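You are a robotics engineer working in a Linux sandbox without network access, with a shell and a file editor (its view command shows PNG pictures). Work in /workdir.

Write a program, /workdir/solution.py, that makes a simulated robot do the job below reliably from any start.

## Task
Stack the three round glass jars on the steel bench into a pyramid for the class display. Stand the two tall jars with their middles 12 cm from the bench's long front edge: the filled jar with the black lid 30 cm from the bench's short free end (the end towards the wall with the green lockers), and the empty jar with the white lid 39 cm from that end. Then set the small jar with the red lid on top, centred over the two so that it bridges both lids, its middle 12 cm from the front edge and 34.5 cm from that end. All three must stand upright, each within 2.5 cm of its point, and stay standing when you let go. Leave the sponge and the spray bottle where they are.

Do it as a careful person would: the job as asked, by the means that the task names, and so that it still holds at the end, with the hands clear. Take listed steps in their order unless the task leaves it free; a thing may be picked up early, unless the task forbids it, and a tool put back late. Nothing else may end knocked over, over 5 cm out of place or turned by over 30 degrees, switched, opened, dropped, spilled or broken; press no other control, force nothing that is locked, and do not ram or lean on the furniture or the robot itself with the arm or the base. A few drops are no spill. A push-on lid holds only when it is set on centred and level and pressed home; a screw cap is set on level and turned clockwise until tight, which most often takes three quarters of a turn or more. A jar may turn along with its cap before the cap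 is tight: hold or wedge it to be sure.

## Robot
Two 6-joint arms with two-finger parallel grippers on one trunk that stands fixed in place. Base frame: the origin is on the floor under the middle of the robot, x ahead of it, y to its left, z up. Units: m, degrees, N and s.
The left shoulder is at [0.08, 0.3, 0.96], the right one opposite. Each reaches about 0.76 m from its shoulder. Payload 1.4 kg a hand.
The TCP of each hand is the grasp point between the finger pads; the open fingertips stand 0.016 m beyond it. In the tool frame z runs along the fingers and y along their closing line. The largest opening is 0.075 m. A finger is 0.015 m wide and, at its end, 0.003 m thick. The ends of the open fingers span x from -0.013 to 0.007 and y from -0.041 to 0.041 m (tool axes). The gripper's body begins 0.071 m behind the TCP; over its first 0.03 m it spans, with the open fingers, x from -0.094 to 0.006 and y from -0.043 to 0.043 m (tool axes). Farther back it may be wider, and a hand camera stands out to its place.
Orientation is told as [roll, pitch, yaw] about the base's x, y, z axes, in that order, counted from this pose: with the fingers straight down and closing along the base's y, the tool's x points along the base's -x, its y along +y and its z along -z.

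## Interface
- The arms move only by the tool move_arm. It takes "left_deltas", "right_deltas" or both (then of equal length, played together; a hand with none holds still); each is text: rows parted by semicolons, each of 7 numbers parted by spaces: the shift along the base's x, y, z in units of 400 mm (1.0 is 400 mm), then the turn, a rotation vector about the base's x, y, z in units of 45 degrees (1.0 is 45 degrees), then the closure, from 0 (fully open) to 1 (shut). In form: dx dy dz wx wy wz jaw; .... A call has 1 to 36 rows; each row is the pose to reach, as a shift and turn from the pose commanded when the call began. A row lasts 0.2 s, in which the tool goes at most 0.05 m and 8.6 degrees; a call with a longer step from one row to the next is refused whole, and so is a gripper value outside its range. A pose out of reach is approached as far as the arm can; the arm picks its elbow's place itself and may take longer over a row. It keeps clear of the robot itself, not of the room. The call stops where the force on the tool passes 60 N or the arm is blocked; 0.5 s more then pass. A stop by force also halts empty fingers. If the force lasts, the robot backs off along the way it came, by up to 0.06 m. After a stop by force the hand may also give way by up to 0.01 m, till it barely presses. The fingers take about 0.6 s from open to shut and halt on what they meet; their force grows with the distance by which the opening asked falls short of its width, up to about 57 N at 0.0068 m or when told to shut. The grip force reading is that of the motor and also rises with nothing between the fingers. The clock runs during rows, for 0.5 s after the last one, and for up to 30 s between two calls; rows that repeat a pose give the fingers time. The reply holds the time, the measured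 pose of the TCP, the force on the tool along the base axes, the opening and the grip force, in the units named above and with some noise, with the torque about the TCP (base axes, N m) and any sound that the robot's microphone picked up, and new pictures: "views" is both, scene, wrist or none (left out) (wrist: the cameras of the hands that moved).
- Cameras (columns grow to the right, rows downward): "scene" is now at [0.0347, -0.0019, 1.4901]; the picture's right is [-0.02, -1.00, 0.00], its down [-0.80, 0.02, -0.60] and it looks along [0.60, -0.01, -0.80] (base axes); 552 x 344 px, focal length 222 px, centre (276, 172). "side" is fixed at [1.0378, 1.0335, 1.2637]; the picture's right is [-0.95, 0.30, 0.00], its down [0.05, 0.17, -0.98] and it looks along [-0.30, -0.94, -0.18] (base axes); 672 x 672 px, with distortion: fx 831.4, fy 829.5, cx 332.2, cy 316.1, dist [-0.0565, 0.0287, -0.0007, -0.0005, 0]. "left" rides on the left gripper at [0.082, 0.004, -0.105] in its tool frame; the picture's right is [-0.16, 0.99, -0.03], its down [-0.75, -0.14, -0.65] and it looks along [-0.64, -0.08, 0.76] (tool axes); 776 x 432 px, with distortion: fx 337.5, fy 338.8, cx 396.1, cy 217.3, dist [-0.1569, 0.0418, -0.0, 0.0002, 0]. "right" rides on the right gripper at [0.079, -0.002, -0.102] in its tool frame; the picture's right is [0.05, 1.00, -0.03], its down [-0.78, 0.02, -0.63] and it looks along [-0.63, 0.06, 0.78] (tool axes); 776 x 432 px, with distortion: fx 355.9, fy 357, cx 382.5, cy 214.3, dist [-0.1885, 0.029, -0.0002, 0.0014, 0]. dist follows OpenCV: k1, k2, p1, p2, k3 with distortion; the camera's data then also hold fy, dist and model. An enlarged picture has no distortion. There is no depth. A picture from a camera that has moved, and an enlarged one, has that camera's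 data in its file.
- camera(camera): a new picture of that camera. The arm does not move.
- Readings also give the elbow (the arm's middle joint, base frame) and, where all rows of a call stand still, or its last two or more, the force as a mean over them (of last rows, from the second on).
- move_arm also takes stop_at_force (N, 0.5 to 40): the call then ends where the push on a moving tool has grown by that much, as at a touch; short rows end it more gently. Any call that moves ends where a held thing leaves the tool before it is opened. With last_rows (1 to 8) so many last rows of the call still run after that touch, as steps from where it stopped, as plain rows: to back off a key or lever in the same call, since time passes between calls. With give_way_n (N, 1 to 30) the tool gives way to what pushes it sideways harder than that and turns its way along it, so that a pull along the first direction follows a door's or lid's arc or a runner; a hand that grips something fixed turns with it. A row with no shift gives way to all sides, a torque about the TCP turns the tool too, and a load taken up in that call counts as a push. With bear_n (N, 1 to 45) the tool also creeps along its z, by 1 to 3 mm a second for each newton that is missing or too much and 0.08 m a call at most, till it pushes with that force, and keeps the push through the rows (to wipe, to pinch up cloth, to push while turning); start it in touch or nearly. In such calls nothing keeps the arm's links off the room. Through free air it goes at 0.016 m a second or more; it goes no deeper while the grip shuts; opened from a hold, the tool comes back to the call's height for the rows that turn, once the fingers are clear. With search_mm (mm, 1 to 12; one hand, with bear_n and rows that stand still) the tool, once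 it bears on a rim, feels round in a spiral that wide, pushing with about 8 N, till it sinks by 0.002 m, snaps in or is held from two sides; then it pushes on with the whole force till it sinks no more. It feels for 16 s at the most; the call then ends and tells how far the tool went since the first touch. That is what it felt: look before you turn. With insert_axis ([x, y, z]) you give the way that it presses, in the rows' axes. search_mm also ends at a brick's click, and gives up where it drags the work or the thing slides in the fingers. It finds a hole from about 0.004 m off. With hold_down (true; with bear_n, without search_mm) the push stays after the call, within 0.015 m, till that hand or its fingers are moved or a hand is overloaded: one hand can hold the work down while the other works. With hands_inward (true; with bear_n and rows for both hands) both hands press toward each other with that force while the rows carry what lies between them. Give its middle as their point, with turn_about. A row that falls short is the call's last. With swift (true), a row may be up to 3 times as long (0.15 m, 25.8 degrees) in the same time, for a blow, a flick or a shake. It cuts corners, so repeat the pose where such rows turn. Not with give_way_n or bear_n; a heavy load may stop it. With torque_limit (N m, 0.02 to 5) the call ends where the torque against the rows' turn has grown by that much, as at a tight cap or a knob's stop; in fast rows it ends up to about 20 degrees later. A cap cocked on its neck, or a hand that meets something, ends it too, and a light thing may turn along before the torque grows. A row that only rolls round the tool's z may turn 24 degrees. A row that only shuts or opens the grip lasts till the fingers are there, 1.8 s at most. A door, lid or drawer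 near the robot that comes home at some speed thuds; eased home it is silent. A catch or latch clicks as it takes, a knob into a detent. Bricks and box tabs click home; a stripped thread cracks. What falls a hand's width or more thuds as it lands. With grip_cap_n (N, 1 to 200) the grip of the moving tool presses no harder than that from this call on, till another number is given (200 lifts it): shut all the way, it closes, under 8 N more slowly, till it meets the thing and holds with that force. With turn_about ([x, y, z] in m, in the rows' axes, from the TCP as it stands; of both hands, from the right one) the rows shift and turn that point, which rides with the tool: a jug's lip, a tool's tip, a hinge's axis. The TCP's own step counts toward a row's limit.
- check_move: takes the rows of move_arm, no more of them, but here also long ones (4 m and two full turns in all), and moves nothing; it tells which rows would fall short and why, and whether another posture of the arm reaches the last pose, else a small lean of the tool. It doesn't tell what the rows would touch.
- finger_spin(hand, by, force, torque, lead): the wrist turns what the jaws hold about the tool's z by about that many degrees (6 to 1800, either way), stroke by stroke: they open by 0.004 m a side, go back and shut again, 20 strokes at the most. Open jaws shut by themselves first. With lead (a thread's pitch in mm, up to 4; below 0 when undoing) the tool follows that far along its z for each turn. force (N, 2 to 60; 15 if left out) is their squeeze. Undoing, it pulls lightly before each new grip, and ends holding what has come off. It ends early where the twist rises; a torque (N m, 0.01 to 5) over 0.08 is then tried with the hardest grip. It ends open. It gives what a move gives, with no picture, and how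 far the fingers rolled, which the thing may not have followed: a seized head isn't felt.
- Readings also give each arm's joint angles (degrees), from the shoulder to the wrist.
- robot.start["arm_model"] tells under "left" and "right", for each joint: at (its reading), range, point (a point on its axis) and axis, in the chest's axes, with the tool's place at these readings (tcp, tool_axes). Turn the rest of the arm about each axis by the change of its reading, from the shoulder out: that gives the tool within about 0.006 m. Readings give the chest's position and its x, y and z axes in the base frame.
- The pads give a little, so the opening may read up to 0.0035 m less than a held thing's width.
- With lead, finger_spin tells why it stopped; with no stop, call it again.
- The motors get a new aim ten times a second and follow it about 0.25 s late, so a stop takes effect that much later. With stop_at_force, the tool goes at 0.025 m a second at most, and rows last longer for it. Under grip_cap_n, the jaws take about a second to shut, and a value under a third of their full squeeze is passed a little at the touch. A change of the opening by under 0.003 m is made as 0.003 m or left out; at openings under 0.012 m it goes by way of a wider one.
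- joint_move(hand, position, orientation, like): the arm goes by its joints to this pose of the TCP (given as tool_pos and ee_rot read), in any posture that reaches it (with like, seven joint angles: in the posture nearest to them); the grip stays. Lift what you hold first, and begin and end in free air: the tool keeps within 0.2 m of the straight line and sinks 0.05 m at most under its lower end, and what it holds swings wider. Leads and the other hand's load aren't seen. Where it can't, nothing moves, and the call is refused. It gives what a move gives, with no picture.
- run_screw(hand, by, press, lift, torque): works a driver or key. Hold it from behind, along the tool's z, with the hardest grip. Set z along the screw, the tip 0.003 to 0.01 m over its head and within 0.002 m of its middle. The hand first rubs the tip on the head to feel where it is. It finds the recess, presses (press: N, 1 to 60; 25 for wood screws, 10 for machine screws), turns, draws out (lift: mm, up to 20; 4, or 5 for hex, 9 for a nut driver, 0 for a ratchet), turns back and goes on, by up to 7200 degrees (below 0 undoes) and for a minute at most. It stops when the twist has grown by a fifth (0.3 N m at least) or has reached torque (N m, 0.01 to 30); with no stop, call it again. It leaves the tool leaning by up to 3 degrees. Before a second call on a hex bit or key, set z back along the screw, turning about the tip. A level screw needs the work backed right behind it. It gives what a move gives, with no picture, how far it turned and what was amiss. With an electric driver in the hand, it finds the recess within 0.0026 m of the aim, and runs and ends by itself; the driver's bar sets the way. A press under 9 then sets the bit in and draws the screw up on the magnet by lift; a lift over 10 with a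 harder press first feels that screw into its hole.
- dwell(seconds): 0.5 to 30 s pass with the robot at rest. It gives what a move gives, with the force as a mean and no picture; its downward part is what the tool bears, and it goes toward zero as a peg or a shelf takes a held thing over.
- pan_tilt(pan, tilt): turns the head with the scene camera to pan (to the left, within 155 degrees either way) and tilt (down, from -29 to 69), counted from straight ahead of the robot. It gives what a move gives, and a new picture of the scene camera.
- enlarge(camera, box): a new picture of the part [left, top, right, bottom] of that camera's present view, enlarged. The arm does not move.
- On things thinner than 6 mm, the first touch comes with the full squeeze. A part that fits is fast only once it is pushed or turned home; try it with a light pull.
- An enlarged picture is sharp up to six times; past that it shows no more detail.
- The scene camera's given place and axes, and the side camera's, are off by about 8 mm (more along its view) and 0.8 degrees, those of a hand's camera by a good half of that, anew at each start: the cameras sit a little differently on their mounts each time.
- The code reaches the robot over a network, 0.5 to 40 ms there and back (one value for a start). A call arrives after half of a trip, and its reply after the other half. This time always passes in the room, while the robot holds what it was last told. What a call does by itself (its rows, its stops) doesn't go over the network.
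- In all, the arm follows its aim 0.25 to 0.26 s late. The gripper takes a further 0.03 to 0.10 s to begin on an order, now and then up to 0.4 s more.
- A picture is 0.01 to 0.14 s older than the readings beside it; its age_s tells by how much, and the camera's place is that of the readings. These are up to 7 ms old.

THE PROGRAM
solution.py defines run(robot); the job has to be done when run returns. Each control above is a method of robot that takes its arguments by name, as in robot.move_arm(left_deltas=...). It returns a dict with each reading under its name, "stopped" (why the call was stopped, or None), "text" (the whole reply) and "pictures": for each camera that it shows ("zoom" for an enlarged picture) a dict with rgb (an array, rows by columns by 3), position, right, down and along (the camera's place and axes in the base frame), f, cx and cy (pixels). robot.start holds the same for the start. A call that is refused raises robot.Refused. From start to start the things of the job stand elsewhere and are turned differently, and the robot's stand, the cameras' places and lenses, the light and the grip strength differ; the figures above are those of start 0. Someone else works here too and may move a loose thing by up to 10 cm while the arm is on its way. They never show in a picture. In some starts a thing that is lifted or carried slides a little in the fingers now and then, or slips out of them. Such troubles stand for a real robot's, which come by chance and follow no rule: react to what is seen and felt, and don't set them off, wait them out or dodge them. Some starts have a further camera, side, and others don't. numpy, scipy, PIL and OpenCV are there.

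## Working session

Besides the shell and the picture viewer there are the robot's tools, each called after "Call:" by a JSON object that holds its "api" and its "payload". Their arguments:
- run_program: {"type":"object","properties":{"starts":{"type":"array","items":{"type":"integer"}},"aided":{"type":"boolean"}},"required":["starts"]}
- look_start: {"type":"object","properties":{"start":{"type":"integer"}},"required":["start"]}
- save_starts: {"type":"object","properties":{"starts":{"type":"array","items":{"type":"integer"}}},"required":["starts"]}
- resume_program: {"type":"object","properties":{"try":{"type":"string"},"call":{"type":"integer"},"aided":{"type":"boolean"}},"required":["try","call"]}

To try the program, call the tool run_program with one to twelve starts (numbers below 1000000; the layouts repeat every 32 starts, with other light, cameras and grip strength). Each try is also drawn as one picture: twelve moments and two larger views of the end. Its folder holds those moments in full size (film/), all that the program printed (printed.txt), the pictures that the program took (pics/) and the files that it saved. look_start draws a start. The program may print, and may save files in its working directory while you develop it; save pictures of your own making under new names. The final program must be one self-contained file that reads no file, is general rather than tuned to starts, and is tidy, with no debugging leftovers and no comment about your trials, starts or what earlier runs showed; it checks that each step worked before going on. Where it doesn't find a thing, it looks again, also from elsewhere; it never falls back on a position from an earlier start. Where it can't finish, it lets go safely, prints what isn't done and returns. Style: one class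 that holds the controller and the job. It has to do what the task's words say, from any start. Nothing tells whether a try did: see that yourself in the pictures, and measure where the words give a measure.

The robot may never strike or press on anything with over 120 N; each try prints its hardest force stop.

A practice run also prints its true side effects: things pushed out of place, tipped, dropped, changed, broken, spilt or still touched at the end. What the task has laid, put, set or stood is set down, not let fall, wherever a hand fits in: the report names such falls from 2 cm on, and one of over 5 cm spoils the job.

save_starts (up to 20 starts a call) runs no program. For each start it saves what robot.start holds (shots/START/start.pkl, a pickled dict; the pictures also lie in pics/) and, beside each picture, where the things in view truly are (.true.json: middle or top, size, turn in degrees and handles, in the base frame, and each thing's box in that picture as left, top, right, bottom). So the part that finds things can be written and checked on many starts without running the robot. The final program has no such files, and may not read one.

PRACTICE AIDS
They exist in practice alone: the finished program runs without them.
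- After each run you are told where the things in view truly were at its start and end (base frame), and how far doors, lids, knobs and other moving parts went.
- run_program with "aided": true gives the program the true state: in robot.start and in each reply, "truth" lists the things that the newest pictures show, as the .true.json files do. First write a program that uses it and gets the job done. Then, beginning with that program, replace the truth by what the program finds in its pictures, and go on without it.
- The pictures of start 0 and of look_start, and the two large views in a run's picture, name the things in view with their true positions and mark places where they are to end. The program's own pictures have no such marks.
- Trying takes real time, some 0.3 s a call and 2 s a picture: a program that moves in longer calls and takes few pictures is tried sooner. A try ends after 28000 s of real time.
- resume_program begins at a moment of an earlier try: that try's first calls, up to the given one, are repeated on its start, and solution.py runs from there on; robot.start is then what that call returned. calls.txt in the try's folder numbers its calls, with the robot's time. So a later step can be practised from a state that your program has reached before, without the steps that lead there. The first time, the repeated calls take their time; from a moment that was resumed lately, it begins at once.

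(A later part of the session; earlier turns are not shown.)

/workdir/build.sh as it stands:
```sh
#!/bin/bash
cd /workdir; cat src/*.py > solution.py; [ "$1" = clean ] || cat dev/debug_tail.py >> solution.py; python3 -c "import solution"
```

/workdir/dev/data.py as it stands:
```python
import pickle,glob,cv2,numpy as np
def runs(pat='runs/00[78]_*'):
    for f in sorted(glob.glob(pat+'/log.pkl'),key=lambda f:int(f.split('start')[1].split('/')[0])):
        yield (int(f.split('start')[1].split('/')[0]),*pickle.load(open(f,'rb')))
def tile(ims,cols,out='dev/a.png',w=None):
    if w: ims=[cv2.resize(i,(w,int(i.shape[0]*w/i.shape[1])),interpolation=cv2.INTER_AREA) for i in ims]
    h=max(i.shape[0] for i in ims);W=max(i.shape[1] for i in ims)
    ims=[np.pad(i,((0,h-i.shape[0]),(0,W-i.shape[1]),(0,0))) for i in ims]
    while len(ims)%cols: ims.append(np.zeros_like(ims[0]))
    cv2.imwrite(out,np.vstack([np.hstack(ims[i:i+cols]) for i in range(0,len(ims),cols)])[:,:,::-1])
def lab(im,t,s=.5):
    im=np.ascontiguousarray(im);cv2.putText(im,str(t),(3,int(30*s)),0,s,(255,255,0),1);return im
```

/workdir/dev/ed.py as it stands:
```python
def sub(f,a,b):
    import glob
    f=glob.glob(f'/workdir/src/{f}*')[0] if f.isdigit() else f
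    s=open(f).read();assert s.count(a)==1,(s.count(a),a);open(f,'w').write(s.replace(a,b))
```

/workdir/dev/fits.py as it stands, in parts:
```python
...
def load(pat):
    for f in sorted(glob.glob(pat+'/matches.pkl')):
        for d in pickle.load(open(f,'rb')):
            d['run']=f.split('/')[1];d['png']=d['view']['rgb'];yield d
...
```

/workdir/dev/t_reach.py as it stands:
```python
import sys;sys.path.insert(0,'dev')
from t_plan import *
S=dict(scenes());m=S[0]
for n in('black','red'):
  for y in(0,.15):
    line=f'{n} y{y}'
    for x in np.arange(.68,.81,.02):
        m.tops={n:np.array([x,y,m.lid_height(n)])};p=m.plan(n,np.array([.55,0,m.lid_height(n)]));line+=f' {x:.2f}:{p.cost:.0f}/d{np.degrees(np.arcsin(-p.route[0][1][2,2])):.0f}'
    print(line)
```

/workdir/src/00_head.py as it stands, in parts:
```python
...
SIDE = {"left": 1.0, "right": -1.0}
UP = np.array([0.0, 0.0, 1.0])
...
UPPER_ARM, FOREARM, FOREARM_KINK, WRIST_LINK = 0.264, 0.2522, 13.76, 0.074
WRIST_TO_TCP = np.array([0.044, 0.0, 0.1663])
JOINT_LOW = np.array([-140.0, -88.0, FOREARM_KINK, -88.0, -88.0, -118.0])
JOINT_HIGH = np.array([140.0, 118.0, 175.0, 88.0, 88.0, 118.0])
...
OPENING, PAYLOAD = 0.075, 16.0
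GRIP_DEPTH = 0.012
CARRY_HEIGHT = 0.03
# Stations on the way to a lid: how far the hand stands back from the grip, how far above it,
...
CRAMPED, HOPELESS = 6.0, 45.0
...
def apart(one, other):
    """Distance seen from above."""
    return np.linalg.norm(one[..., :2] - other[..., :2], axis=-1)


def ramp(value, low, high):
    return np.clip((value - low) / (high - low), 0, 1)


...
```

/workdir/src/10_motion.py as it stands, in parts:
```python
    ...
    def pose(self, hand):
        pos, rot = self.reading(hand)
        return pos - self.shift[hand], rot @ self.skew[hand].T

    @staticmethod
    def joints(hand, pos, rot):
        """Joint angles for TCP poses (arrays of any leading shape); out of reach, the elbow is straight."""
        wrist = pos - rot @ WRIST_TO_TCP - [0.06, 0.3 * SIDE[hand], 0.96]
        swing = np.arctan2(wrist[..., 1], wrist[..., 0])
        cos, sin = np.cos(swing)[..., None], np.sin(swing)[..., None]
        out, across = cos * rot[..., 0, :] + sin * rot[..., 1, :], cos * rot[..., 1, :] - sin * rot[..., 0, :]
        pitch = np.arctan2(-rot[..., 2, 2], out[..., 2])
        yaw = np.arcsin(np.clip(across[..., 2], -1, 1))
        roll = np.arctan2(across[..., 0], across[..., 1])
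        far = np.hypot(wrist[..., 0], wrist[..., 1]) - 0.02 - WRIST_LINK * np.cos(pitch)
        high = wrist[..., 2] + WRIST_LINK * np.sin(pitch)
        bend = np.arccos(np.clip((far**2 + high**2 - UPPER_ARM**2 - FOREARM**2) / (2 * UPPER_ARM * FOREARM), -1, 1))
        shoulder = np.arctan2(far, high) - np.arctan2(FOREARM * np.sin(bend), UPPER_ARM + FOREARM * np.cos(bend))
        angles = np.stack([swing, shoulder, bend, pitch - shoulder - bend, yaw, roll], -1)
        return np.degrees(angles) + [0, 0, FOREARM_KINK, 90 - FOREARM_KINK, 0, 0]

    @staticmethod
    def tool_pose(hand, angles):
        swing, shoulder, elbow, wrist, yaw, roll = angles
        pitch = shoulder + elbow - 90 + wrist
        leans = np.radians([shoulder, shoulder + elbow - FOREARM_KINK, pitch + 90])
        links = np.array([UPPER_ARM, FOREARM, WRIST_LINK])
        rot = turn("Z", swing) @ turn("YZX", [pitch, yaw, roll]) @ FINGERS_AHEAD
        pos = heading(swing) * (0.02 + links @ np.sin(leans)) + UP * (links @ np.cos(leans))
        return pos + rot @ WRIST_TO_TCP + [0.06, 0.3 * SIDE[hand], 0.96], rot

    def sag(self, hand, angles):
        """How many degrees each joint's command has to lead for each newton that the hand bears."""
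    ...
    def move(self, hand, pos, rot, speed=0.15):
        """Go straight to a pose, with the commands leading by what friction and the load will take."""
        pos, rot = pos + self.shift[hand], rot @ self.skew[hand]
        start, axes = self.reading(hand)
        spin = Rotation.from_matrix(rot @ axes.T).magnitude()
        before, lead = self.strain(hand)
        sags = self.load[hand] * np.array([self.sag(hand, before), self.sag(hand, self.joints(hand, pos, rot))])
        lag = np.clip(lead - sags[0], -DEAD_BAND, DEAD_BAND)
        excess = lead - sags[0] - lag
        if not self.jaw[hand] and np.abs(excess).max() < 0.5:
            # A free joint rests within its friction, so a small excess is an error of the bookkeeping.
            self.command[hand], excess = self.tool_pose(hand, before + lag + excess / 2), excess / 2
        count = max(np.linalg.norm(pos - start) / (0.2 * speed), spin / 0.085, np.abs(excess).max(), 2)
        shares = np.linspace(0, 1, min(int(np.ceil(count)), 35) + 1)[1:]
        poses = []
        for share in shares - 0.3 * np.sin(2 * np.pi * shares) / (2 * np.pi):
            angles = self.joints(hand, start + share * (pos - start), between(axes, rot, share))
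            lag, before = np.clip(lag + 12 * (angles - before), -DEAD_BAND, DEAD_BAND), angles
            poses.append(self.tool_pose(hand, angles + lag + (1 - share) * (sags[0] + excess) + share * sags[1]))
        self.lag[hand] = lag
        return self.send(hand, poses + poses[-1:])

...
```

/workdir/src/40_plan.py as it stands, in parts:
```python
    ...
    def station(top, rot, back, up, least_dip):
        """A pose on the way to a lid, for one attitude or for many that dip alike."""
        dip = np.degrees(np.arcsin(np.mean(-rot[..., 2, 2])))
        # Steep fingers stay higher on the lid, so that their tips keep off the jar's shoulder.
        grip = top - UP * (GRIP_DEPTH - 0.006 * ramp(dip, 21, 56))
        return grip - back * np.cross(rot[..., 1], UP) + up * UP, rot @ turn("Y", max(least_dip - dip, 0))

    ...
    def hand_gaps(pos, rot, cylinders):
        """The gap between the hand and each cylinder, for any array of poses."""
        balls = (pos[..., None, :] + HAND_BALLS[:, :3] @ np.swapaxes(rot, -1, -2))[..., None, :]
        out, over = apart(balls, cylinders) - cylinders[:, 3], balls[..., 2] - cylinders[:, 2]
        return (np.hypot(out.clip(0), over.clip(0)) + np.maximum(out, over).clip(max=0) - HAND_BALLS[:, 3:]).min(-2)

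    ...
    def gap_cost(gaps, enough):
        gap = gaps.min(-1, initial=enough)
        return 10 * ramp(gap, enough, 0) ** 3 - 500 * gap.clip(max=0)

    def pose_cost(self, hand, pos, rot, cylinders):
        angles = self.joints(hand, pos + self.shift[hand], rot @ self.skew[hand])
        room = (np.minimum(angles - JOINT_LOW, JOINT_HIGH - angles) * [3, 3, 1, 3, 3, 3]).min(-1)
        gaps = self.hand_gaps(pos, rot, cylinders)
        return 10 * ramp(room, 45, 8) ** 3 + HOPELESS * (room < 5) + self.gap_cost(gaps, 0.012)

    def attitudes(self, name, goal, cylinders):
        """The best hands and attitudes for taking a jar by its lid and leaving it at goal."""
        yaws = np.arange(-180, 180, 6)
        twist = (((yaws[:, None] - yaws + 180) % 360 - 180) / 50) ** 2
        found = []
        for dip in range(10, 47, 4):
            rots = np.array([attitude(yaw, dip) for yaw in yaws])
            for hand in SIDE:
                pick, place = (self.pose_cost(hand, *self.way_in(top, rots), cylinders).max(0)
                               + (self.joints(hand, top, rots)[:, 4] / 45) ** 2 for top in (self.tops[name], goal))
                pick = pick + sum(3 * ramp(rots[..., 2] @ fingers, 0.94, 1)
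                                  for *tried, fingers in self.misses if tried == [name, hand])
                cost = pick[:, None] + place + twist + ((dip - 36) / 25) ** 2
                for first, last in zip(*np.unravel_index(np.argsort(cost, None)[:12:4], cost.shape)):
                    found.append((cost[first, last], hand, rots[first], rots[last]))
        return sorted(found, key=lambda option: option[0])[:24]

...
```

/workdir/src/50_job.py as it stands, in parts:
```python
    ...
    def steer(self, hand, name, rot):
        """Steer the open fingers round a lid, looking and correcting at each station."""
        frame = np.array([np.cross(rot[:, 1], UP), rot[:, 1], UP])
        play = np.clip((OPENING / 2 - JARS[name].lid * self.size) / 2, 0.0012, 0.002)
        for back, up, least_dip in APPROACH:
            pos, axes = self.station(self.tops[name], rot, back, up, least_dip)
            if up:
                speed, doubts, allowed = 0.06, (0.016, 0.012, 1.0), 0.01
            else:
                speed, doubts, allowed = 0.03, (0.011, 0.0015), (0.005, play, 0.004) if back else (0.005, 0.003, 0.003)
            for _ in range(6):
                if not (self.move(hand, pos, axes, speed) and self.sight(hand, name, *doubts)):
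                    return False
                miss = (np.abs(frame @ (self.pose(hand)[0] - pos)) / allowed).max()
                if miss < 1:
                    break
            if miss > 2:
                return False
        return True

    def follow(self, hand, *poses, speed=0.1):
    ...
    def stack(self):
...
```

```bash
cd /workdir && cat src/*.py > dev/good_v2.py && cat > /tmp/e.py <<'EOF'
import sys; sys.path.insert(0,'dev')
from ed import sub
s=open('src/10_motion.py').read()
a=s.index('    @staticmethod\n    def joints(');b=s.index('    @staticmethod\n    def tool_pose(')
s=s[:a]+'''    @staticmethod
    def wrist(hand, pos, rot):
        """For any array of TCP poses: how far out and how high the wrist is, the arm's swing, the hand's angles."""
        joint = pos - rot @ WRIST_TO_TCP - [0.06, 0.3 * SIDE[hand], 0.96]
        swing = np.arctan2(joint[..., 1], joint[..., 0])
        cos, sin = np.cos(swing)[..., None], np.sin(swing)[..., None]
        out, across = cos * rot[..., 0, :] + sin * rot[..., 1, :], cos * rot[..., 1, :] - sin * rot[..., 0, :]
        pitch = np.arctan2(-rot[..., 2, 2], out[..., 2])
        yaw = np.arcsin(np.clip(across[..., 2], -1, 1))
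        roll = np.arctan2(across[..., 0], across[..., 1])
        far = np.hypot(joint[..., 0], joint[..., 1]) - 0.02 - WRIST_LINK * np.cos(pitch)
        return far, joint[..., 2] + WRIST_LINK * np.sin(pitch), swing, pitch, yaw, roll

    def joints(self, hand, pos, rot):
        """Joint angles for any array of TCP poses; out of reach, the elbow is straight."""
        far, high, swing, pitch, yaw, roll = self.wrist(hand, pos, rot)
        bend = np.arccos(np.clip((far**2 + high**2 - UPPER_ARM**2 - FOREARM**2) / (2 * UPPER_ARM * FOREARM), -1, 1))
        shoulder = np.arctan2(far, high) - np.arctan2(FOREARM * np.sin(bend), UPPER_ARM + FOREARM * np.cos(bend))
        angles = np.stack([swing, shoulder, bend, pitch - shoulder - bend, yaw, roll], -1)
        return np.degrees(angles) + [0, 0, FOREARM_KINK, 90 - FOREARM_KINK, 0, 0]

    def within_reach(self, hand, pos, rot):
        """The same places, drawn back against the fingers' heading where the elbow would be too straight."""
        far, high, *_ = self.wrist(hand, pos + self.shift[hand], rot @ self.skew[hand])
        beyond = np.maximum(far - np.sqrt(np.maximum(STRETCH**2 - high**2, 0)), 0)
        return pos - beyond[..., None] * np.cross(rot[..., 1], UP)

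'''+s[b:]
open('src/10_motion.py','w').write(s)
sub('10','''        pos, rot = pos + self.shift[hand], rot @ self.skew[hand]
        start''','''        pos, rot = self.within_reach(hand, pos, rot) + self.shift[hand], rot @ self.skew[hand]
        start''')
sub('00','''JOINT_LOW =''','''# The wrist stays this near the shoulder, since a straight elbow leaves no room to take up a load.
STRETCH = 0.5134
JOINT_LOW =''')
sub('00','''GRIP_DEPTH = 0.012
''','''# The TCP grips this far below a lid's top and, at the end of its reach, at most this far short of its middle.
GRIP_DEPTH, SHORT_GRIP = 0.012, 0.011
''')
sub('40','''        # Steep fingers stay higher on the lid, so that their tips keep off the jar's shoulder.
        grip = top - UP * (GRIP_DEPTH - 0.006 * ramp(dip, 21, 56))
''','''        # A higher grip keeps a flat hand's camera off the bench, and steep fingers off the jar's shoulder.
        grip = top - UP * GRIP_DEPTH * np.interp(dip, (6, 10, 21, 56), (0.65, 1.0, 1.0, 0.5))
''')
sub('40','''        angles = self.joints(hand, pos + self.shift[hand], rot @ self.skew[hand])
''','''        reached = self.within_reach(hand, pos, rot)
        short = apart(reached, pos) / SHORT_GRIP
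        angles = self.joints(hand, reached + self.shift[hand], rot @ self.skew[hand])
''')
sub('40','''        gaps = self.hand_gaps(pos, rot, cylinders)
        return 10 * ramp(room, 45, 8) ** 3 + HOPELESS * (room < 5) + self.gap_cost(gaps, 0.012)
''','''        return (10 * ramp(room, 45, 8) ** 3 + 5 * short + HOPELESS * ((room < 5) | (short > 2.5))
                + self.gap_cost(self.hand_gaps(reached, rot, cylinders), 0.012))
''')
sub('40','range(10, 47, 4)','range(6, 47, 4)')
sub('50','''(self.pose(hand)[0] - pos)) / allowed).max()''','''(self.pose(hand)[0] - self.within_reach(hand, pos, axes))) / allowed).max()''')
sub('50','''            if miss > 2:
                return False
        return True
''','''            if miss > 2:
                return False
        return apart(self.pose(hand)[0], self.tops[name]) < SHORT_GRIP
''')
EOF
python3 /tmp/e.py && ./build.sh && sed -i 's/np.arange(.68,.81,.02)/np.arange(.70,.80,.01)/' dev/t_reach.py && python3 dev/t_reach.py
```

```text
black y0 0.70:1/d14 0.71:1/d14 0.72:2/d10 0.73:2/d10 0.74:5/d10 0.75:9/d6 0.76:19/d6 0.77:28/d6 0.78:37/d6 0.79:90/d6 0.80:144/d6
black y0.15 0.70:1/d30 0.71:1/d26 0.72:1/d22 0.73:1/d22 0.74:1/d18 0.75:1/d14 0.76:1/d14 0.77:2/d10 0.78:3/d10 0.79:7/d6 0.80:11/d6
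red y0 0.70:7/d26 0.71:16/d26 0.72:26/d26 0.73:34/d26 0.74:48/d14 0.75:59/d14 0.76:68/d18 0.77:76/d14 0.78:95/d10 0.79:106/d6 0.80:183/d26
red y0.15 0.70:0/d30 0.71:1/d30 0.72:1/d30 0.73:2/d30 0.74:5/d26 0.75:7/d26 0.76:16/d26 0.77:27/d26 0.78:36/d26 0.79:50/d14 0.80:62/d18
```

Call:
{"api": "run_program", "payload": {"starts": [106]}}

```text
start 106: the program ran to its end; ended at 69 s after 49 calls; force stops 0; side effects: none; picture: runs/021_start106/film.png
truly, at the start (base frame, m): specimen jar middle [0.722, 0.095, 0.959], turned 9.0 degrees; fluid worktop top [0.769, 0.167, 0.903], turned -85.0 degrees; screw-top jar middle [0.7, 0.208, 0.958], turned -1.0 degrees; specimen jar middle [0.541, 0.284, 0.939], turned 101.0 degrees; sponge middle [0.535, -0.147, 0.92]; fluid cupboard left door middle [0.444, 0.367, 0.492], turned to 0.0 degrees (shut 0.0, open 100.0); lid middle [0.7, 0.208, 1.009], turned -1.0 degrees
truly, at the end (base frame, m): specimen jar middle [0.808, 0.106, 0.959], turned 11.0 degrees; fluid worktop top [0.769, 0.167, 0.903], turned -85.0 degrees; screw-top jar middle [0.7, 0.208, 0.958], turned -1.0 degrees; specimen jar middle [0.541, 0.284, 0.939], turned 101.0 degrees; fluid pump outlet valve middle [0.581, 0.676, 1.127], turned to -0.0 degrees (shut 0.0, open 90.0)
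truly, parts that move: fluid cupboard left door turns from 0 (shut) to 100 (open) degrees: 0 at the start, 0 to 0 on the way, 0 at the end; fluid pump outlet valve turns from 0 (shut) to 90 (open) degrees: -0 at the start, -0 to -0 on the way, -0 at the end; second disinfectant bottle trigger turns from 0 (shut) to 20 (open) degrees: -0 at the start, -0 to -0 on the way, -0 at the end
Not done: the jar with the black lid is not seen standing at its point.
Not done: the jar with the white lid is not seen standing at its point.
Not done: the jar with the red lid is not seen standing at its point.
```

Call:
{"api": "resume_program", "payload": {"try": "020_start106", "call": 55}}

```text
start 106: the program ran to its end; ended at 2667 s after 1757 calls; force stops 0; side effects: none; picture: runs/022_start106/film.png
truly, at the start (base frame, m): specimen jar middle [0.722, 0.095, 0.959], turned 9.0 degrees; fluid worktop top [0.769, 0.167, 0.903], turned -85.0 degrees; screw-top jar middle [0.7, 0.208, 0.958], turned -1.0 degrees; specimen jar middle [0.541, 0.284, 0.939], turned 101.0 degrees; sponge middle [0.535, -0.147, 0.92]; fluid cupboard left door middle [0.444, 0.367, 0.492], turned to 0.0 degrees (shut 0.0, open 100.0); lid middle [0.7, 0.208, 1.009], turned -1.0 degrees
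truly, at the end (base frame, m): specimen jar middle [0.562, -0.019, 0.959], turned 19.0 degrees; fluid worktop top [0.769, 0.167, 0.903], turned -85.0 degrees; screw-top jar middle [0.556, 0.074, 0.958], turned 148.0 degrees; specimen jar middle [0.561, 0.026, 1.052], turned 95.0 degrees; fluid pump outlet valve middle [0.581, 0.676, 1.127], turned to -0.0 degrees (shut 0.0, open 90.0)
truly, parts that move: fluid cupboard left door turns from 0 (shut) to 100 (open) degrees: 0 at the start, 0 to 0 on the way, 0 at the end; fluid pump outlet valve turns from 0 (shut) to 90 (open) degrees: -0 at the start, -0 to -0 on the way, -0 at the end; second disinfectant bottle trigger turns from 0 (shut) to 20 (open) degrees: -0 at the start, -0 to -0 on the way, -0 at the end
The pyramid stands.
```

```bash
cd /workdir && N=70 dev/sum.sh runs/021* runs/022*; grep -v -e zoom -e fingers runs/021_start106/dbg.txt | cut -c1-130
```

```text
== 021_106 [b388,288 w501,276 r591,128] 8:b>300,120 L c1.4 d14 26:SLIP z161 [b388,292] 34:b>300,120 L c1.9 d14 41:LOST0.27 [b390,373]
== 022_106 [b294,314 w501,277 r591,128] 8:b>300,120 R c13.5 d6 T-2,4 [b299,124] 77:w>391,124 L c0.9 d26 [] 89:w>391,124 L c1.1 d22 TNone(0.35) [w411,118] 174:w>391,124 L c0.3 d38 TNone(0.31) [b298,124 w382,151] 282:w>390,124 L c1.1 d34 TNone(0.32) [w383,138] 368:w>390,124 L c1.1 d38 440:slid ASKEW 0.30 tilt 1.2 TNone(0.26) [b294,124 w372,149] 458:w>386,124 L c2.0 d30 TNone(0.31) [b291,123 w378,134] 544:w>383,123 L c0.9 d38 TNone(0.31) [w381,131] 629:w>383,123 L c0.7 d38 695:slid 19.8 0.49 tilt 1.9 TNone(0.29) [w376,137] 713:w>383,123 L c1.1 d38 TNone(0.31) [w379,133] 816:w>383,123 L c0.8 d38 TNone(0.29) [w384,139] 926:w>383,123 L c0.5 d38 [] 952:w>383,123 L c0.9 d34 TNone(0.31) [w378,137] 1039:w>383,123 L c1.1 d34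 TNone(0.28) [w375,150] 1121:w>383,123 L c1.2 d34 TNone(0.35) [w379,133] 1220:w>383,123 L c1.1 d34 T-6,3(0.36) TNone(0.34) [w384,130] 1337:r>341,127 L c1.4 d30 T-2,8 T2,4 [w381,146 r338,136^] 1474:r>400,268 L c15.6 d22 TNone(0.25) [w380,146 r400,272] 1575:w>383,123 L c1.0 d34 1630:SLIP z128 [w407,141] 1638:w>383,123 L c0.8 d34 TNone(0.35) [w382,125] 1684:r>340,124 L c8.7 d26 1704:SLIP z132 [r446,198] 1714:r>340,124 L c2.4 d30 T-3,2 [w383,124 r335,125^]
  8 SURVEY t9 size 1.011 black 388,288 red 591,128 white 501,276 clutter 3
  8 CARRY black to 300,120 left cost 1.4 dip 14 yaw [-6, -24] via 344,204
 11   sight 0.64 rel 112.6,20.8,-60.8 shift 5.1,16.4,-0.8 skew [2.  1.1] 
 13   sight 0.62 rel 108.0,-1.1,-58.2 shift 3.6,16.5,0.2 skew [2.  1.5] 
 15   sight 0.60 rel 67.9,-3.8,-21.8 shift 5.3,15.9,-1.4 skew [2.  1.8] 
 17   sight 0.54 rel 35.8,-0.3,-0.3 shift 5.4,15.8,-2.0 skew [2.  1.8] 
 19   sight 0.58 rel 20.5,-0.9,-0.1 shift 6.4,15.6,-2.0 skew [2.  1.8] 
 21   sight 0.58 rel -0.9,-0.4,0.5 shift 5.7,15.9,-2.3 skew [2.  1.8] 
 23   send err 1,-0,0 z 99 load 0.0 felt 0.0 open 68.0  
 24   send err 2,-1,6 z 107 load 4.5 felt 4.2 open 68.0  
 25   send err 2,1,4 z 106 load 4.2 felt 3.8 open 68.0  
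 26   send err 8,-1,46 z 161 load 4.2 felt 0.2 open 0.0  stopped in row 3 (left hand): the held thing left the tool; the commanded
 27   send err 8,-2,46 z 160 load 0.0 felt 0.1 open 75.1  
 28   send err 1,-2,-7 z 162 load 0.0 felt 0.2 open 75.1  
 34 SURVEY t49 size 1.011 black 388,292 red 591,128 white 501,276 clutter 3
 34 CARRY black to 300,120 left cost 1.9 dip 14 yaw [-6, -24] via 388,292
 37   sight 0.66 rel 108.8,3.3,-52.3 shift 4.0,16.8,-0.3 skew [2.  1.3] 
 39   sight 0.64 rel 110.7,-1.8,-51.0 shift 3.5,16.7,-0.1 skew [2.1 1.1] 
 41   sight 0.27 rel 68.7,-1.8,-19.5 shift 3.6,16.6,-0.1 skew [2.1 1.1] LOST
 49 SURVEY t69 size 1.011 black 390,373 red 591,128 white 501,276 clutter 3
```

```bash
cd /workdir && grep -v -e zoom -e fingers runs/022_start106/dbg.txt | cut -c1-130 | head -70
```

```text
  8 SURVEY t94 size 1.011 black 294,314 red 591,128 white 501,277 clutter 3
  8 CARRY black to 300,120 right cost 13.5 dip 6 yaw [24, 30] via 297,217
 11   sight 0.62 rel 121.4,10.1,-60.0 shift 7.9,11.0,1.9 skew [-2.   0.8] 
 13   sight 0.62 rel 112.5,1.4,-61.4 shift 7.6,10.6,2.6 skew [-1.8  0.9] 
 15   sight 0.64 rel 70.0,-0.7,-24.7 shift 9.2,7.5,2.5 skew [-1.9  1.2] 
 17   sight 0.44 rel 37.2,0.1,-5.6 shift 10.2,6.6,2.0 skew [-1.8  1.2] 
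 19   sight 0.47 rel 20.1,1.7,-3.9 shift 8.9,6.4,1.2 skew [-1.8  1.2] 
 21   sight 0.45 rel 8.0,1.9,-2.5 shift 9.2,6.8,2.1 skew [-1.8  1.2] 
 23   send err -7,-4,-1 z 102 load 0.0 felt -1.0 open 67.8  
 24   send err 1,-0,1 z 105 load 4.5 felt 2.2 open 67.8  
 25   send err -1,-1,1 z 118 load 4.5 felt 2.7 open 67.8  
 26   send err -12,-7,6 z 135 load 4.5 felt 1.9 open 67.5  
 27   send err -16,-9,-22 z 107 load 1.9 felt 1.5 open 67.5  
 28   send err -17,-6,-22 z 107 load 1.5 felt 1.3 open 67.5  
 29   send err -15,-9,-23 z 107 load 1.3 felt 1.2 open 67.5  
 30   send err -15,-9,-23 z 107 load 1.2 felt 1.2 open 67.5  
 31   send err -15,-9,-23 z 107 load 1.2 felt 1.1 open 67.5  
 32   send err -15,-7,-23 z 106 load 1.1 felt 0.5 open 67.5  
 33   send err -15,-9,-23 z 106 load 0.5 felt 0.7 open 67.5  
 34   send err -16,-6,-23 z 107 load 0.7 felt 0.9 open 67.5  
 35   send err -3,-2,-23 z 106 load 0.9 felt 1.6 open 67.5  
 36   send err -2,-4,-23 z 106 load 1.6 felt 2.2 open 67.5  
 37   send err -3,-1,-20 z 109 load 2.2 felt 2.7 open 67.5  
 38   send err -1,-3,-17 z 113 load 2.7 felt 2.8 open 67.5  
 39   send err -3,-1,-17 z 112 load 2.8 felt 3.0 open 67.5  
 40   send err -2,-3,-16 z 113 load 3.0 felt 3.3 open 67.5  
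 41   send err -2,-0,-14 z 115 load 3.3 felt 3.5 open 67.5  
 42   send err 0,-2,-9 z 120 load 3.5 felt 3.4 open 67.5  
 43   send err -1,1,-9 z 120 load 3.4 felt 3.3 open 67.5  
 44   send err 0,-2,-9 z 121 load 3.3 felt 3.3 open 67.5  
 45   send err -1,0,-9 z 121 load 3.3 felt 3.3 open 67.5  
 46   send err -0,-2,-8 z 121 load 3.3 felt 3.3 open 67.5  
 47   send err -1,0,-8 z 121 load 3.3 felt 3.3 open 67.5  
 48   send err -0,-2,-8 z 121 load 3.3 felt 3.3 open 67.5  
 49   send err -2,0,-8 z 121 load 3.3 felt 3.3 open 67.5  
 50   send err 0,-3,-8 z 121 load 3.3 felt 3.3 open 67.5  
 51   send err -1,-0,-8 z 121 load 3.3 felt 3.3 open 67.5  
 52   send err -0,-2,-7 z 122 load 3.3 felt 3.2 open 67.5  
 53   send err -1,0,-8 z 122 load 3.2 felt 2.9 open 67.5  
 54   send err -1,-1,-8 z 121 load 2.9 felt 2.9 open 67.5  
 55   send err -1,-2,-8 z 122 load 2.9 felt 3.0 open 67.5  
 56   send err -2,-2,-7 z 122 load 3.0 felt 3.2 open 67.5  
 57   send err -0,-2,-4 z 125 load 3.2 felt 2.8 open 67.5  
 58   slippage 1.5 0.34 tilt 0.2
 59   send err -1,-2,-3 z 112 load 3.2 felt 2.7 open 67.5  
 60   send err -0,-0,-3 z 108 load 3.2 felt 3.1 open 67.5  
 61   send err -1,-1,-5 z 103 load 3.2 felt 3.0 open 67.5  
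 62   send err -0,-1,-2 z 102 load 3.2 felt 2.5 open 67.5  
 63   send err 1,-1,2 z 102 load 3.2 felt 3.0 open 67.5  
 64   send err 2,0,6 z 101 load 3.2 felt 2.0 open 67.5  
 65   send err 1,-1,3 z 102 load 3.2 felt 1.8 open 67.5  
 66 TOUCH 0.57 -2,4
 67   send err -1,-1,-1 z 100 load 0.0 felt -0.4 open 67.5  
 68   send err -1,-1,-1 z 100 load 0.0 felt -0.4 open 68.0  
 69   send err -1,-1,-1 z 100 load 0.0 felt -0.4 open 68.0  
 70   send err -1,1,-1 z 101 load 0.0 felt -0.4 open 75.1  
 71   send err 0,-2,0 z 108 load 0.0 felt -1.1 open 75.1  
 77 SURVEY t197 size 1.011 black 299,124 red 591,128 white 501,277 clutter 3
 77 CARRY white to 391,124 left cost 0.9 dip 26 yaw [0, -24] via 501,277
 80   sight 0.45 rel 121.0,13.7,-60.8 shift 11.8,16.8,-2.9 skew [2.2 0.8] 
 82   sight 0.42 rel 118.5,-5.5,-55.7 shift 20.5,18.3,-2.4 skew [1.3 1.5] 
 89 SURVEY t213 size 1.011 black 299,124 red 591,128 white 501,277 clutter 3
 89 CARRY white to 391,124 left cost 1.1 dip 22 yaw [0, -24] via 501,277
 92   sight 0.42 rel 112.9,-2.8,-58.5 shift 24.0,17.9,-3.9 skew [3.1 0.7] 
 94   sight 0.42 rel 114.9,-4.0,-48.2 shift 27.9,17.1,2.7 skew [0.8 5. ] 
 96   sight 0.44 rel 61.0,-6.9,-19.1 shift 19.3,12.7,1.6 skew [3.8 4.6] 
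 98   sight 0.28 rel 39.1,0.5,6.7 shift 20.2,15.8,2.5 skew [3.8 4.6] 
100   sight 0.28 rel 34.4,-0.8,6.8 shift 17.5,17.8,4.6 skew [3.8 4.6] 
102   sight 0.37 rel 34.0,-1.4,-3.1 shift 16.2,18.3,2.2 skew [3.8 4.6] 
104   sight 0.46 rel 19.9,-0.9,0.1 shift 15.4,18.7,-0.6 skew [3.8 4.6] 
```

```bash
cd /workdir && grep -v -e zoom -e fingers runs/022_start106/dbg.txt | awk '$1>=282 && $1<=368' | cut -c1-110 | sed 's/  */ /g; s/send err//; s/ open.*//'
```

```text
282 SURVEY t477 size 1.011 black 298,124 red 591,128 white 382,151 clutter 3
282 CARRY white to 390,124 left cost 1.1 dip 34 yaw [-48, -36] via 446,143
285 sight 0.55 rel 98.8,-8.7,-57.7 shift -9.8,12.7,-0.4 skew [0.7 1. ] 
287 sight 0.54 rel 108.9,-4.2,-64.9 shift -10.3,15.6,0.5 skew [0.6 1.4] 
289 sight 0.48 rel 72.5,-6.9,-21.0 shift -5.4,11.9,1.5 skew [1.2 3.1] 
291 sight 0.42 rel 37.1,-1.4,3.0 shift -6.9,12.4,0.5 skew [1.1 3.1] 
293 sight 0.42 rel 35.7,-1.7,1.7 shift -8.1,14.7,0.1 skew [1.1 3.1] 
295 sight 0.48 rel 23.4,-2.6,-0.5 shift -6.3,12.6,-0.2 skew [1.1 3.1] 
297 sight 0.46 rel 23.3,-0.5,1.1 shift -5.5,12.5,0.2 skew [1.1 3.1] 
299 sight 0.44 rel 3.8,-0.9,1.5 shift -3.3,13.8,0.5 skew [1.1 3.1] 
301 sight 0.49 rel 3.3,-0.3,-0.0 shift -1.5,12.9,-0.1 skew [1.1 3.1] 
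303  -2,3,-2 z 101 load 0.0 felt -2.8
304  2,1,-1 z 102 load 1.3 felt -2.1
305  -1,0,-9 z 108 load 1.3 felt -2.1
306  -4,3,-11 z 105 load 0.0 felt -2.0
307  -5,2,-13 z 103 load 0.0 felt -1.6
308  -3,4,-12 z 104 load 0.0 felt -1.8
309  -5,1,-13 z 103 load 0.0 felt -1.9
310  -3,3,-13 z 103 load 0.0 felt -1.7
311  -4,1,-13 z 103 load 0.0 felt -1.7
312  -3,3,-13 z 103 load 0.0 felt -1.7
313  -4,1,-13 z 103 load 0.0 felt -1.7
314  -6,2,-14 z 117 load 0.0 felt -2.1
315  -4,3,-15 z 116 load 0.0 felt -2.0
316  -4,1,-15 z 115 load 0.0 felt -2.1
317  -3,3,-15 z 116 load 0.0 felt -1.9
318  -4,1,-15 z 116 load 0.0 felt -1.8
319  -4,4,-15 z 115 load 0.0 felt -1.9
320  -4,2,-15 z 116 load 0.0 felt -1.8
321  -4,4,-15 z 116 load 0.0 felt -1.8
322  -5,2,-15 z 116 load 0.0 felt -1.8
323  -4,2,-13 z 117 load 0.0 felt -1.8
324  -5,3,-16 z 114 load 0.0 felt -1.4
325  -6,1,-16 z 114 load 0.0 felt -1.5
326  -5,3,-16 z 114 load 0.0 felt -1.4
327  -5,2,-16 z 114 load 0.0 felt -1.4
328  -4,3,-16 z 115 load 0.0 felt -1.6
329  -5,2,-15 z 115 load 0.0 felt -1.0
330  -4,4,-15 z 116 load 0.0 felt -1.0
331  -5,1,-14 z 117 load 0.0 felt -1.3
332  -4,3,-14 z 117 load 0.0 felt -1.4
333  -4,1,-14 z 117 load 0.0 felt -1.5
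334  -4,4,-15 z 116 load 0.0 felt -1.1
335  -5,1,-15 z 116 load 0.0 felt -1.1
336  -5,4,-15 z 116 load 0.0 felt -1.1
337  -5,1,-15 z 116 load 0.0 felt -1.1
338  -4,4,-15 z 116 load 0.0 felt -1.2
339  -5,1,-14 z 116 load 0.0 felt -1.2
340  -4,4,-15 z 116 load 0.0 felt -1.2
341  -5,4,-12 z 119 load 0.0 felt -1.1
342  -4,5,-15 z 116 load 0.0 felt -1.0
343  -5,3,-14 z 117 load 0.0 felt -1.2
344  -4,4,-14 z 117 load 0.0 felt -1.2
345  -4,4,-14 z 116 load 0.0 felt -1.3
346  -4,5,-15 z 115 load 0.0 felt -0.9
347  -5,3,-15 z 116 load 0.0 felt -1.0
348  -4,5,-15 z 116 load 0.0 felt -1.2
349  -5,3,-14 z 116 load 0.0 felt -1.1
350 slippage -0.1 0.48 tilt 2.6
351  -2,4,-10 z 103 load 0.0 felt -1.5
352  2,-1,-6 z 103 load 0.0 felt -2.8
353  5,1,-3 z 102 load 0.0 felt -2.8
354  6,0,1 z 102 load 0.0 felt -3.2
355  8,-1,5 z 102 load 0.0 felt -3.5
356  7,-1,2 z 102 load 0.0 felt -3.9
357 TOUCH 0.32 None
358  6,1,1 z 102 load 0.0 felt -3.8
359  6,-1,2 z 103 load 0.0 felt -4.1
360  6,-0,1 z 102 load 0.0 felt -4.1
361  4,0,-1 z 100 load 0.0 felt -3.7
362  -2,2,-5 z 116 load 0.0 felt -1.8
368 SURVEY t614 size 1.011 black 298,124 red 591,128 white 383,138 clutter 3
368 CARRY white to 390,124 left cost 1.1 dip 38 yaw [-42, -36] via 466,139
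```

```bash
cd /workdir && cat dev/fits.py dev/pics.py dev/t_foot.py; ls runs/022_start106/pics | head -5; ls runs/022_start106/pics | wc -l
```

```text
import sys;sys.path.insert(0,'dev')
from data import *
exec(''.join(open(f).read() for f in sorted(glob.glob('src/*.py'))))
m=JarStacker.__new__(JarStacker);m.random=np.random.default_rng(0)
def load(pat):
    for f in sorted(glob.glob(pat+'/matches.pkl')):
        for d in pickle.load(open(f,'rb')):
            d['run']=f.split('/')[1];d['png']=d['view']['rgb'];yield d
def view_of(d): return dict(d['view'],rgb=cv2.imdecode(d['png'],1))
def draw(d,r=None,k=1.25,size=(400,260)):
    v=view_of(d);m.size=d['size'];sc,top,ax=r or d['r'];hand='dist' in v
    if not hand: k=1
    im=cv2.resize(v['rgb'],None,fx=k,fy=k,interpolation=cv2.INTER_CUBIC);P,W=m.jar_template(v,d['name'],top,ax)
    for u in (m.project(v,P[:-24][:-54:2])+.5)*k-.5: cv2.circle(im,(int(u[0]+.5),int(u[1]+.5)),1,(0,255,255) if d['name']=='red' else (255,0,0),-1)
    u=m.project(v,top-(.015 if hand else .03)*UP)*k;im=cv2.getRectSubPix(im,size,(float(u[0]),float(u[1])))
    return lab(im[::-1,::-1] if hand else im,f"{d['run'][1:3]+'_'+d['run'][9:]}:{d['call']} {sc:.2f}")
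if __name__=='__main__':
    D=[d for d in load(sys.argv[1]) if eval(sys.argv[2],dict(d,hand='dist' in d['view'],score=d['r'][0]))]
    D=sorted(D,key=lambda d:d['r'][0])[:int(sys.argv[3])];tile([draw(d) for d in D],min(4,len(D)))
import sys;sys.path.insert(0,'dev')
from data import *
ims=[]
for a in sys.argv[2:]:
    r,c=a.split(':');f=glob.glob(f"runs/{r.replace('_','_start')}/pics/{int(c):03d}_*.png")[0]
    im=cv2.imread(f)[...,::-1]
    if 'left' in f or 'right' in f: im=im[::-1,::-1]
    ims.append(lab(cv2.resize(im,(520,310),interpolation=cv2.INTER_AREA),a))
tile(ims,int(sys.argv[1]))
import sys,re,json;sys.path.insert(0,'dev')
from fits import *
def cases(pat):
  for f in sorted(glob.glob(pat+'/dbg.txt')):
    R=f[:-8];calls=[int(l.split()[0]) for l in open(R+'/calls.txt') if 'enlarge' in l];Z=dict(zip(calls,sorted(glob.glob(R+'/pics/*zoom.png'),key=lambda p:int(p.split('/')[-1].split('_')[0]))))
    M=list(load(R))
    for l in open(f):
        c=int(l.split()[0]) if l.split()[0].isdigit() else 0
        if 'CARRY' in l: name=l.split()[2];first=None;c0=c
        g=re.search(r'xy (\S+),(\S+) foot (\S+)',l)
        if g: cur=np.array([float(x) for x in g.groups()])/1e3;first=cur if first is None else first
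        if 'TOUCH' in l:
            v=json.load(open(Z[c][:-3]+'json'));v['rgb']=cv2.imread(Z[c])[...,::-1].copy();v=m.analyse(v)
            e=[d for d in M if d['call']<=c0 and d['name']==name and 'dist' not in d['view']][-1];m.size=e['size']
            b=[d for d in M if d['call']>15 and d['name']=='black' and 'dist' not in d['view']][0];m.bench_z=b['guess'][2]-JARS['black'].height*m.size
            t=m.at_height(v,e['r'][1],m.lid_height(name,first[2]>.05))+cur-first;t[2]=m.lid_height(name,cur[2]>.05)
            a=[d for d in M if d['call']>c and d['name']==name and 'dist' not in d['view'] and d['a'][0]>.02][0]
            if a['r'][0]>.36 and apart(np.array(a['truth']['centre']),cur)<.01: t=m.at_height(v,a['r'][1],t[2]);t[:2]+=cur[:2]-a['truth']['centre'][:2]
            yield R[5:8]+'_'+R[14:]+':%d'%c,name,v,t
if __name__=='__main__':
  out=[];ims=[]
  for tag,name,v,t in cases(sys.argv[1]):
    P,W=m.foot_template(v,name,t);px=v['f']/np.linalg.norm(t-v['position'])
    st=np.arange(-50,51.);sh=np.stack(np.meshgrid(st,st),-1).reshape(-1,1,2).astype(np.float32);S=m.scores(v,m.project(v,P)+sh,W);b=sh[S.argmax(),0]
    o=S[np.linalg.norm(sh[:,0]-b,axis=1)>.006*px].max();e=(m.at_height(v,m.shifted(v,t,b),t[2])-t)*1e3
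    out.append(f"{name[0]}{tag[4:].split(':')[0]} {S.max()*100:.0f}/{o*100:.0f} {e[0]:.0f},{e[1]:.0f}")
    im=cv2.resize(v['rgb'],None,fx=2,fy=2,interpolation=cv2.INTER_CUBIC)
    for u in (m.project(v,P[:58:2])+.5)*2: cv2.circle(im,(int(u[0]),int(u[1])),1,(255,0,0),-1);u=u+2*b;cv2.circle(im,(int(u[0]),int(u[1])),1,(0,0,255),-1)
    u=m.project(v,P).mean(0)*2;ims.append((np.hypot(*e[:2])+10*(S.max()<.3),lab(cv2.getRectSubPix(im,(320,240),(float(u[0]),float(u[1]))),tag)))
  tile([i for _,i in sorted(ims,key=lambda x:-x[0])[:10]],5)
  print(' | '.join(sorted(out)))
068_scene.json
068_scene.png
074_scene.json
074_scene.png
075_zoom.json
810
```

```bash
cd /workdir && python3 - <<'EOF'
import re,glob
for f in sorted(glob.glob('runs/019*/dbg.txt')+glob.glob('runs/02*/dbg.txt')):
    out=[];first=False
    for l in open(f):
        if 'CARRY' in l: first=True;h=l.split()[5][0]
        if 'send err' in l and first:
            first=False;out.append(h+re.search(r'felt (\S+)',l)[1])
    print(f[5:-8],' '.join(out))
EOF
sed -n '/def move/,/return self.send/p' src/10_motion.py | head -3; python3 - <<'EOF'
import pickle,glob
for s in (0,1,2,3,10):
    d=pickle.load(open(f'/workdir/shots/{s}/start.pkl','rb'))
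    print(s,[d[k] for k in ('left_tool_pos','left_ee_rot','right_tool_pos','right_ee_rot')])
print(d.keys()); print(d['text'][:100])
EOF
```

```text
019_start100 r0.3 l0.4 l-0.0 l0.1 l0.0 l0.2
019_start101 r-0.2 l0.0 l0.1
019_start96 r0.1 l0.0 l-0.1
019_start97 r0.3 l0.0 l0.2
019_start98 r0.0 l-0.3 l-0.0
019_start99 r0.1 l0.5 l0.1
020_start102 r0.2 l0.4 l0.1 l-0.0
020_start103 r0.4 l0.2 l-0.1
020_start104 r0.0 r0.0 r-0.0 r0.1
020_start105 l-0.1 l-0.3 l-0.1
020_start106 r-1.1
020_start107 r0.2 l-0.6 l0.2 l0.0
020_start108 r-0.2 l-0.1 l-0.0
020_start109 r0.1 r-0.3 r-0.1 r-0.3
020_start110 r0.1 l0.1 r0.4 l-0.2
020_start111 r-0.1 l0.1 l-0.0 l0.1
020_start112 r-0.2 r0.4 l0.2 l0.5
020_start113 r0.2 l0.2 l-0.0
021_start106 l0.0
022_start106 r-1.0 l-2.7 l-2.4 l-2.8 l-3.1 l-3.4 l-3.1 l-2.8 l-3.1 l-2.6 l-2.8 l-3.0 l-2.9 l-3.0 l-2.5 l-2.3 l-3.4 l-0.1 l0.3 l0.2
    def move(self, hand, pos, rot, speed=0.15):
        """Go straight to a pose, with the commands leading by what friction and the load will take."""
        pos, rot = self.within_reach(hand, pos, rot) + self.shift[hand], rot @ self.skew[hand]
0 [[0.3981, 0.2988, 0.8865], [-0.4, -0.3, -0.3], [0.3976, -0.2979, 0.8854], [0.3, -0.3, 0.5]]
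1 [[0.3054, 0.3022, 0.8847], [0.3, 0.0, 0.0], [0.3068, -0.3025, 0.8846], [-0.5, -0.4, 0.0]]
2 [[0.3053, 0.2977, 0.8856], [-0.4, 0.0, -0.6], [0.3062, -0.3017, 0.8846], [-0.1, -0.2, 0.0]]
3 [[0.3064, 0.2998, 0.8847], [-0.4, -0.3, 0.0], [0.3057, -0.3014, 0.8839], [-0.4, -0.1, 0.2]]
10 [[0.3051, 0.3003, 0.8846], [-0.4, 0.0, 0.0], [0.3961, -0.3008, 0.8842], [0.4, 0.2, -0.1]]
dict_keys(['stopped', 'text', 't', 'left_tool_pos', 'left_ee_rot', 'left_contact_force', 'left_torque', 'left_opening', 'left_grip_force', 'left_joint angles', 'left_elbow', 'right_tool_pos', 'right_ee_rot', 'right_contact_force', 'right_torque', 'right_opening', 'right_grip_force', 'right_joint angles', 'right_elbow', 'chest position', 'chest axes', 'head pan, tilt', 'pictures', 'arm_model'])
t: 0.0
left_tool_pos: [0.3051, 0.3003, 0.8846]
left_ee_rot: [-0.4, 0.0, 0.0]
left_contact_force: [0.
```

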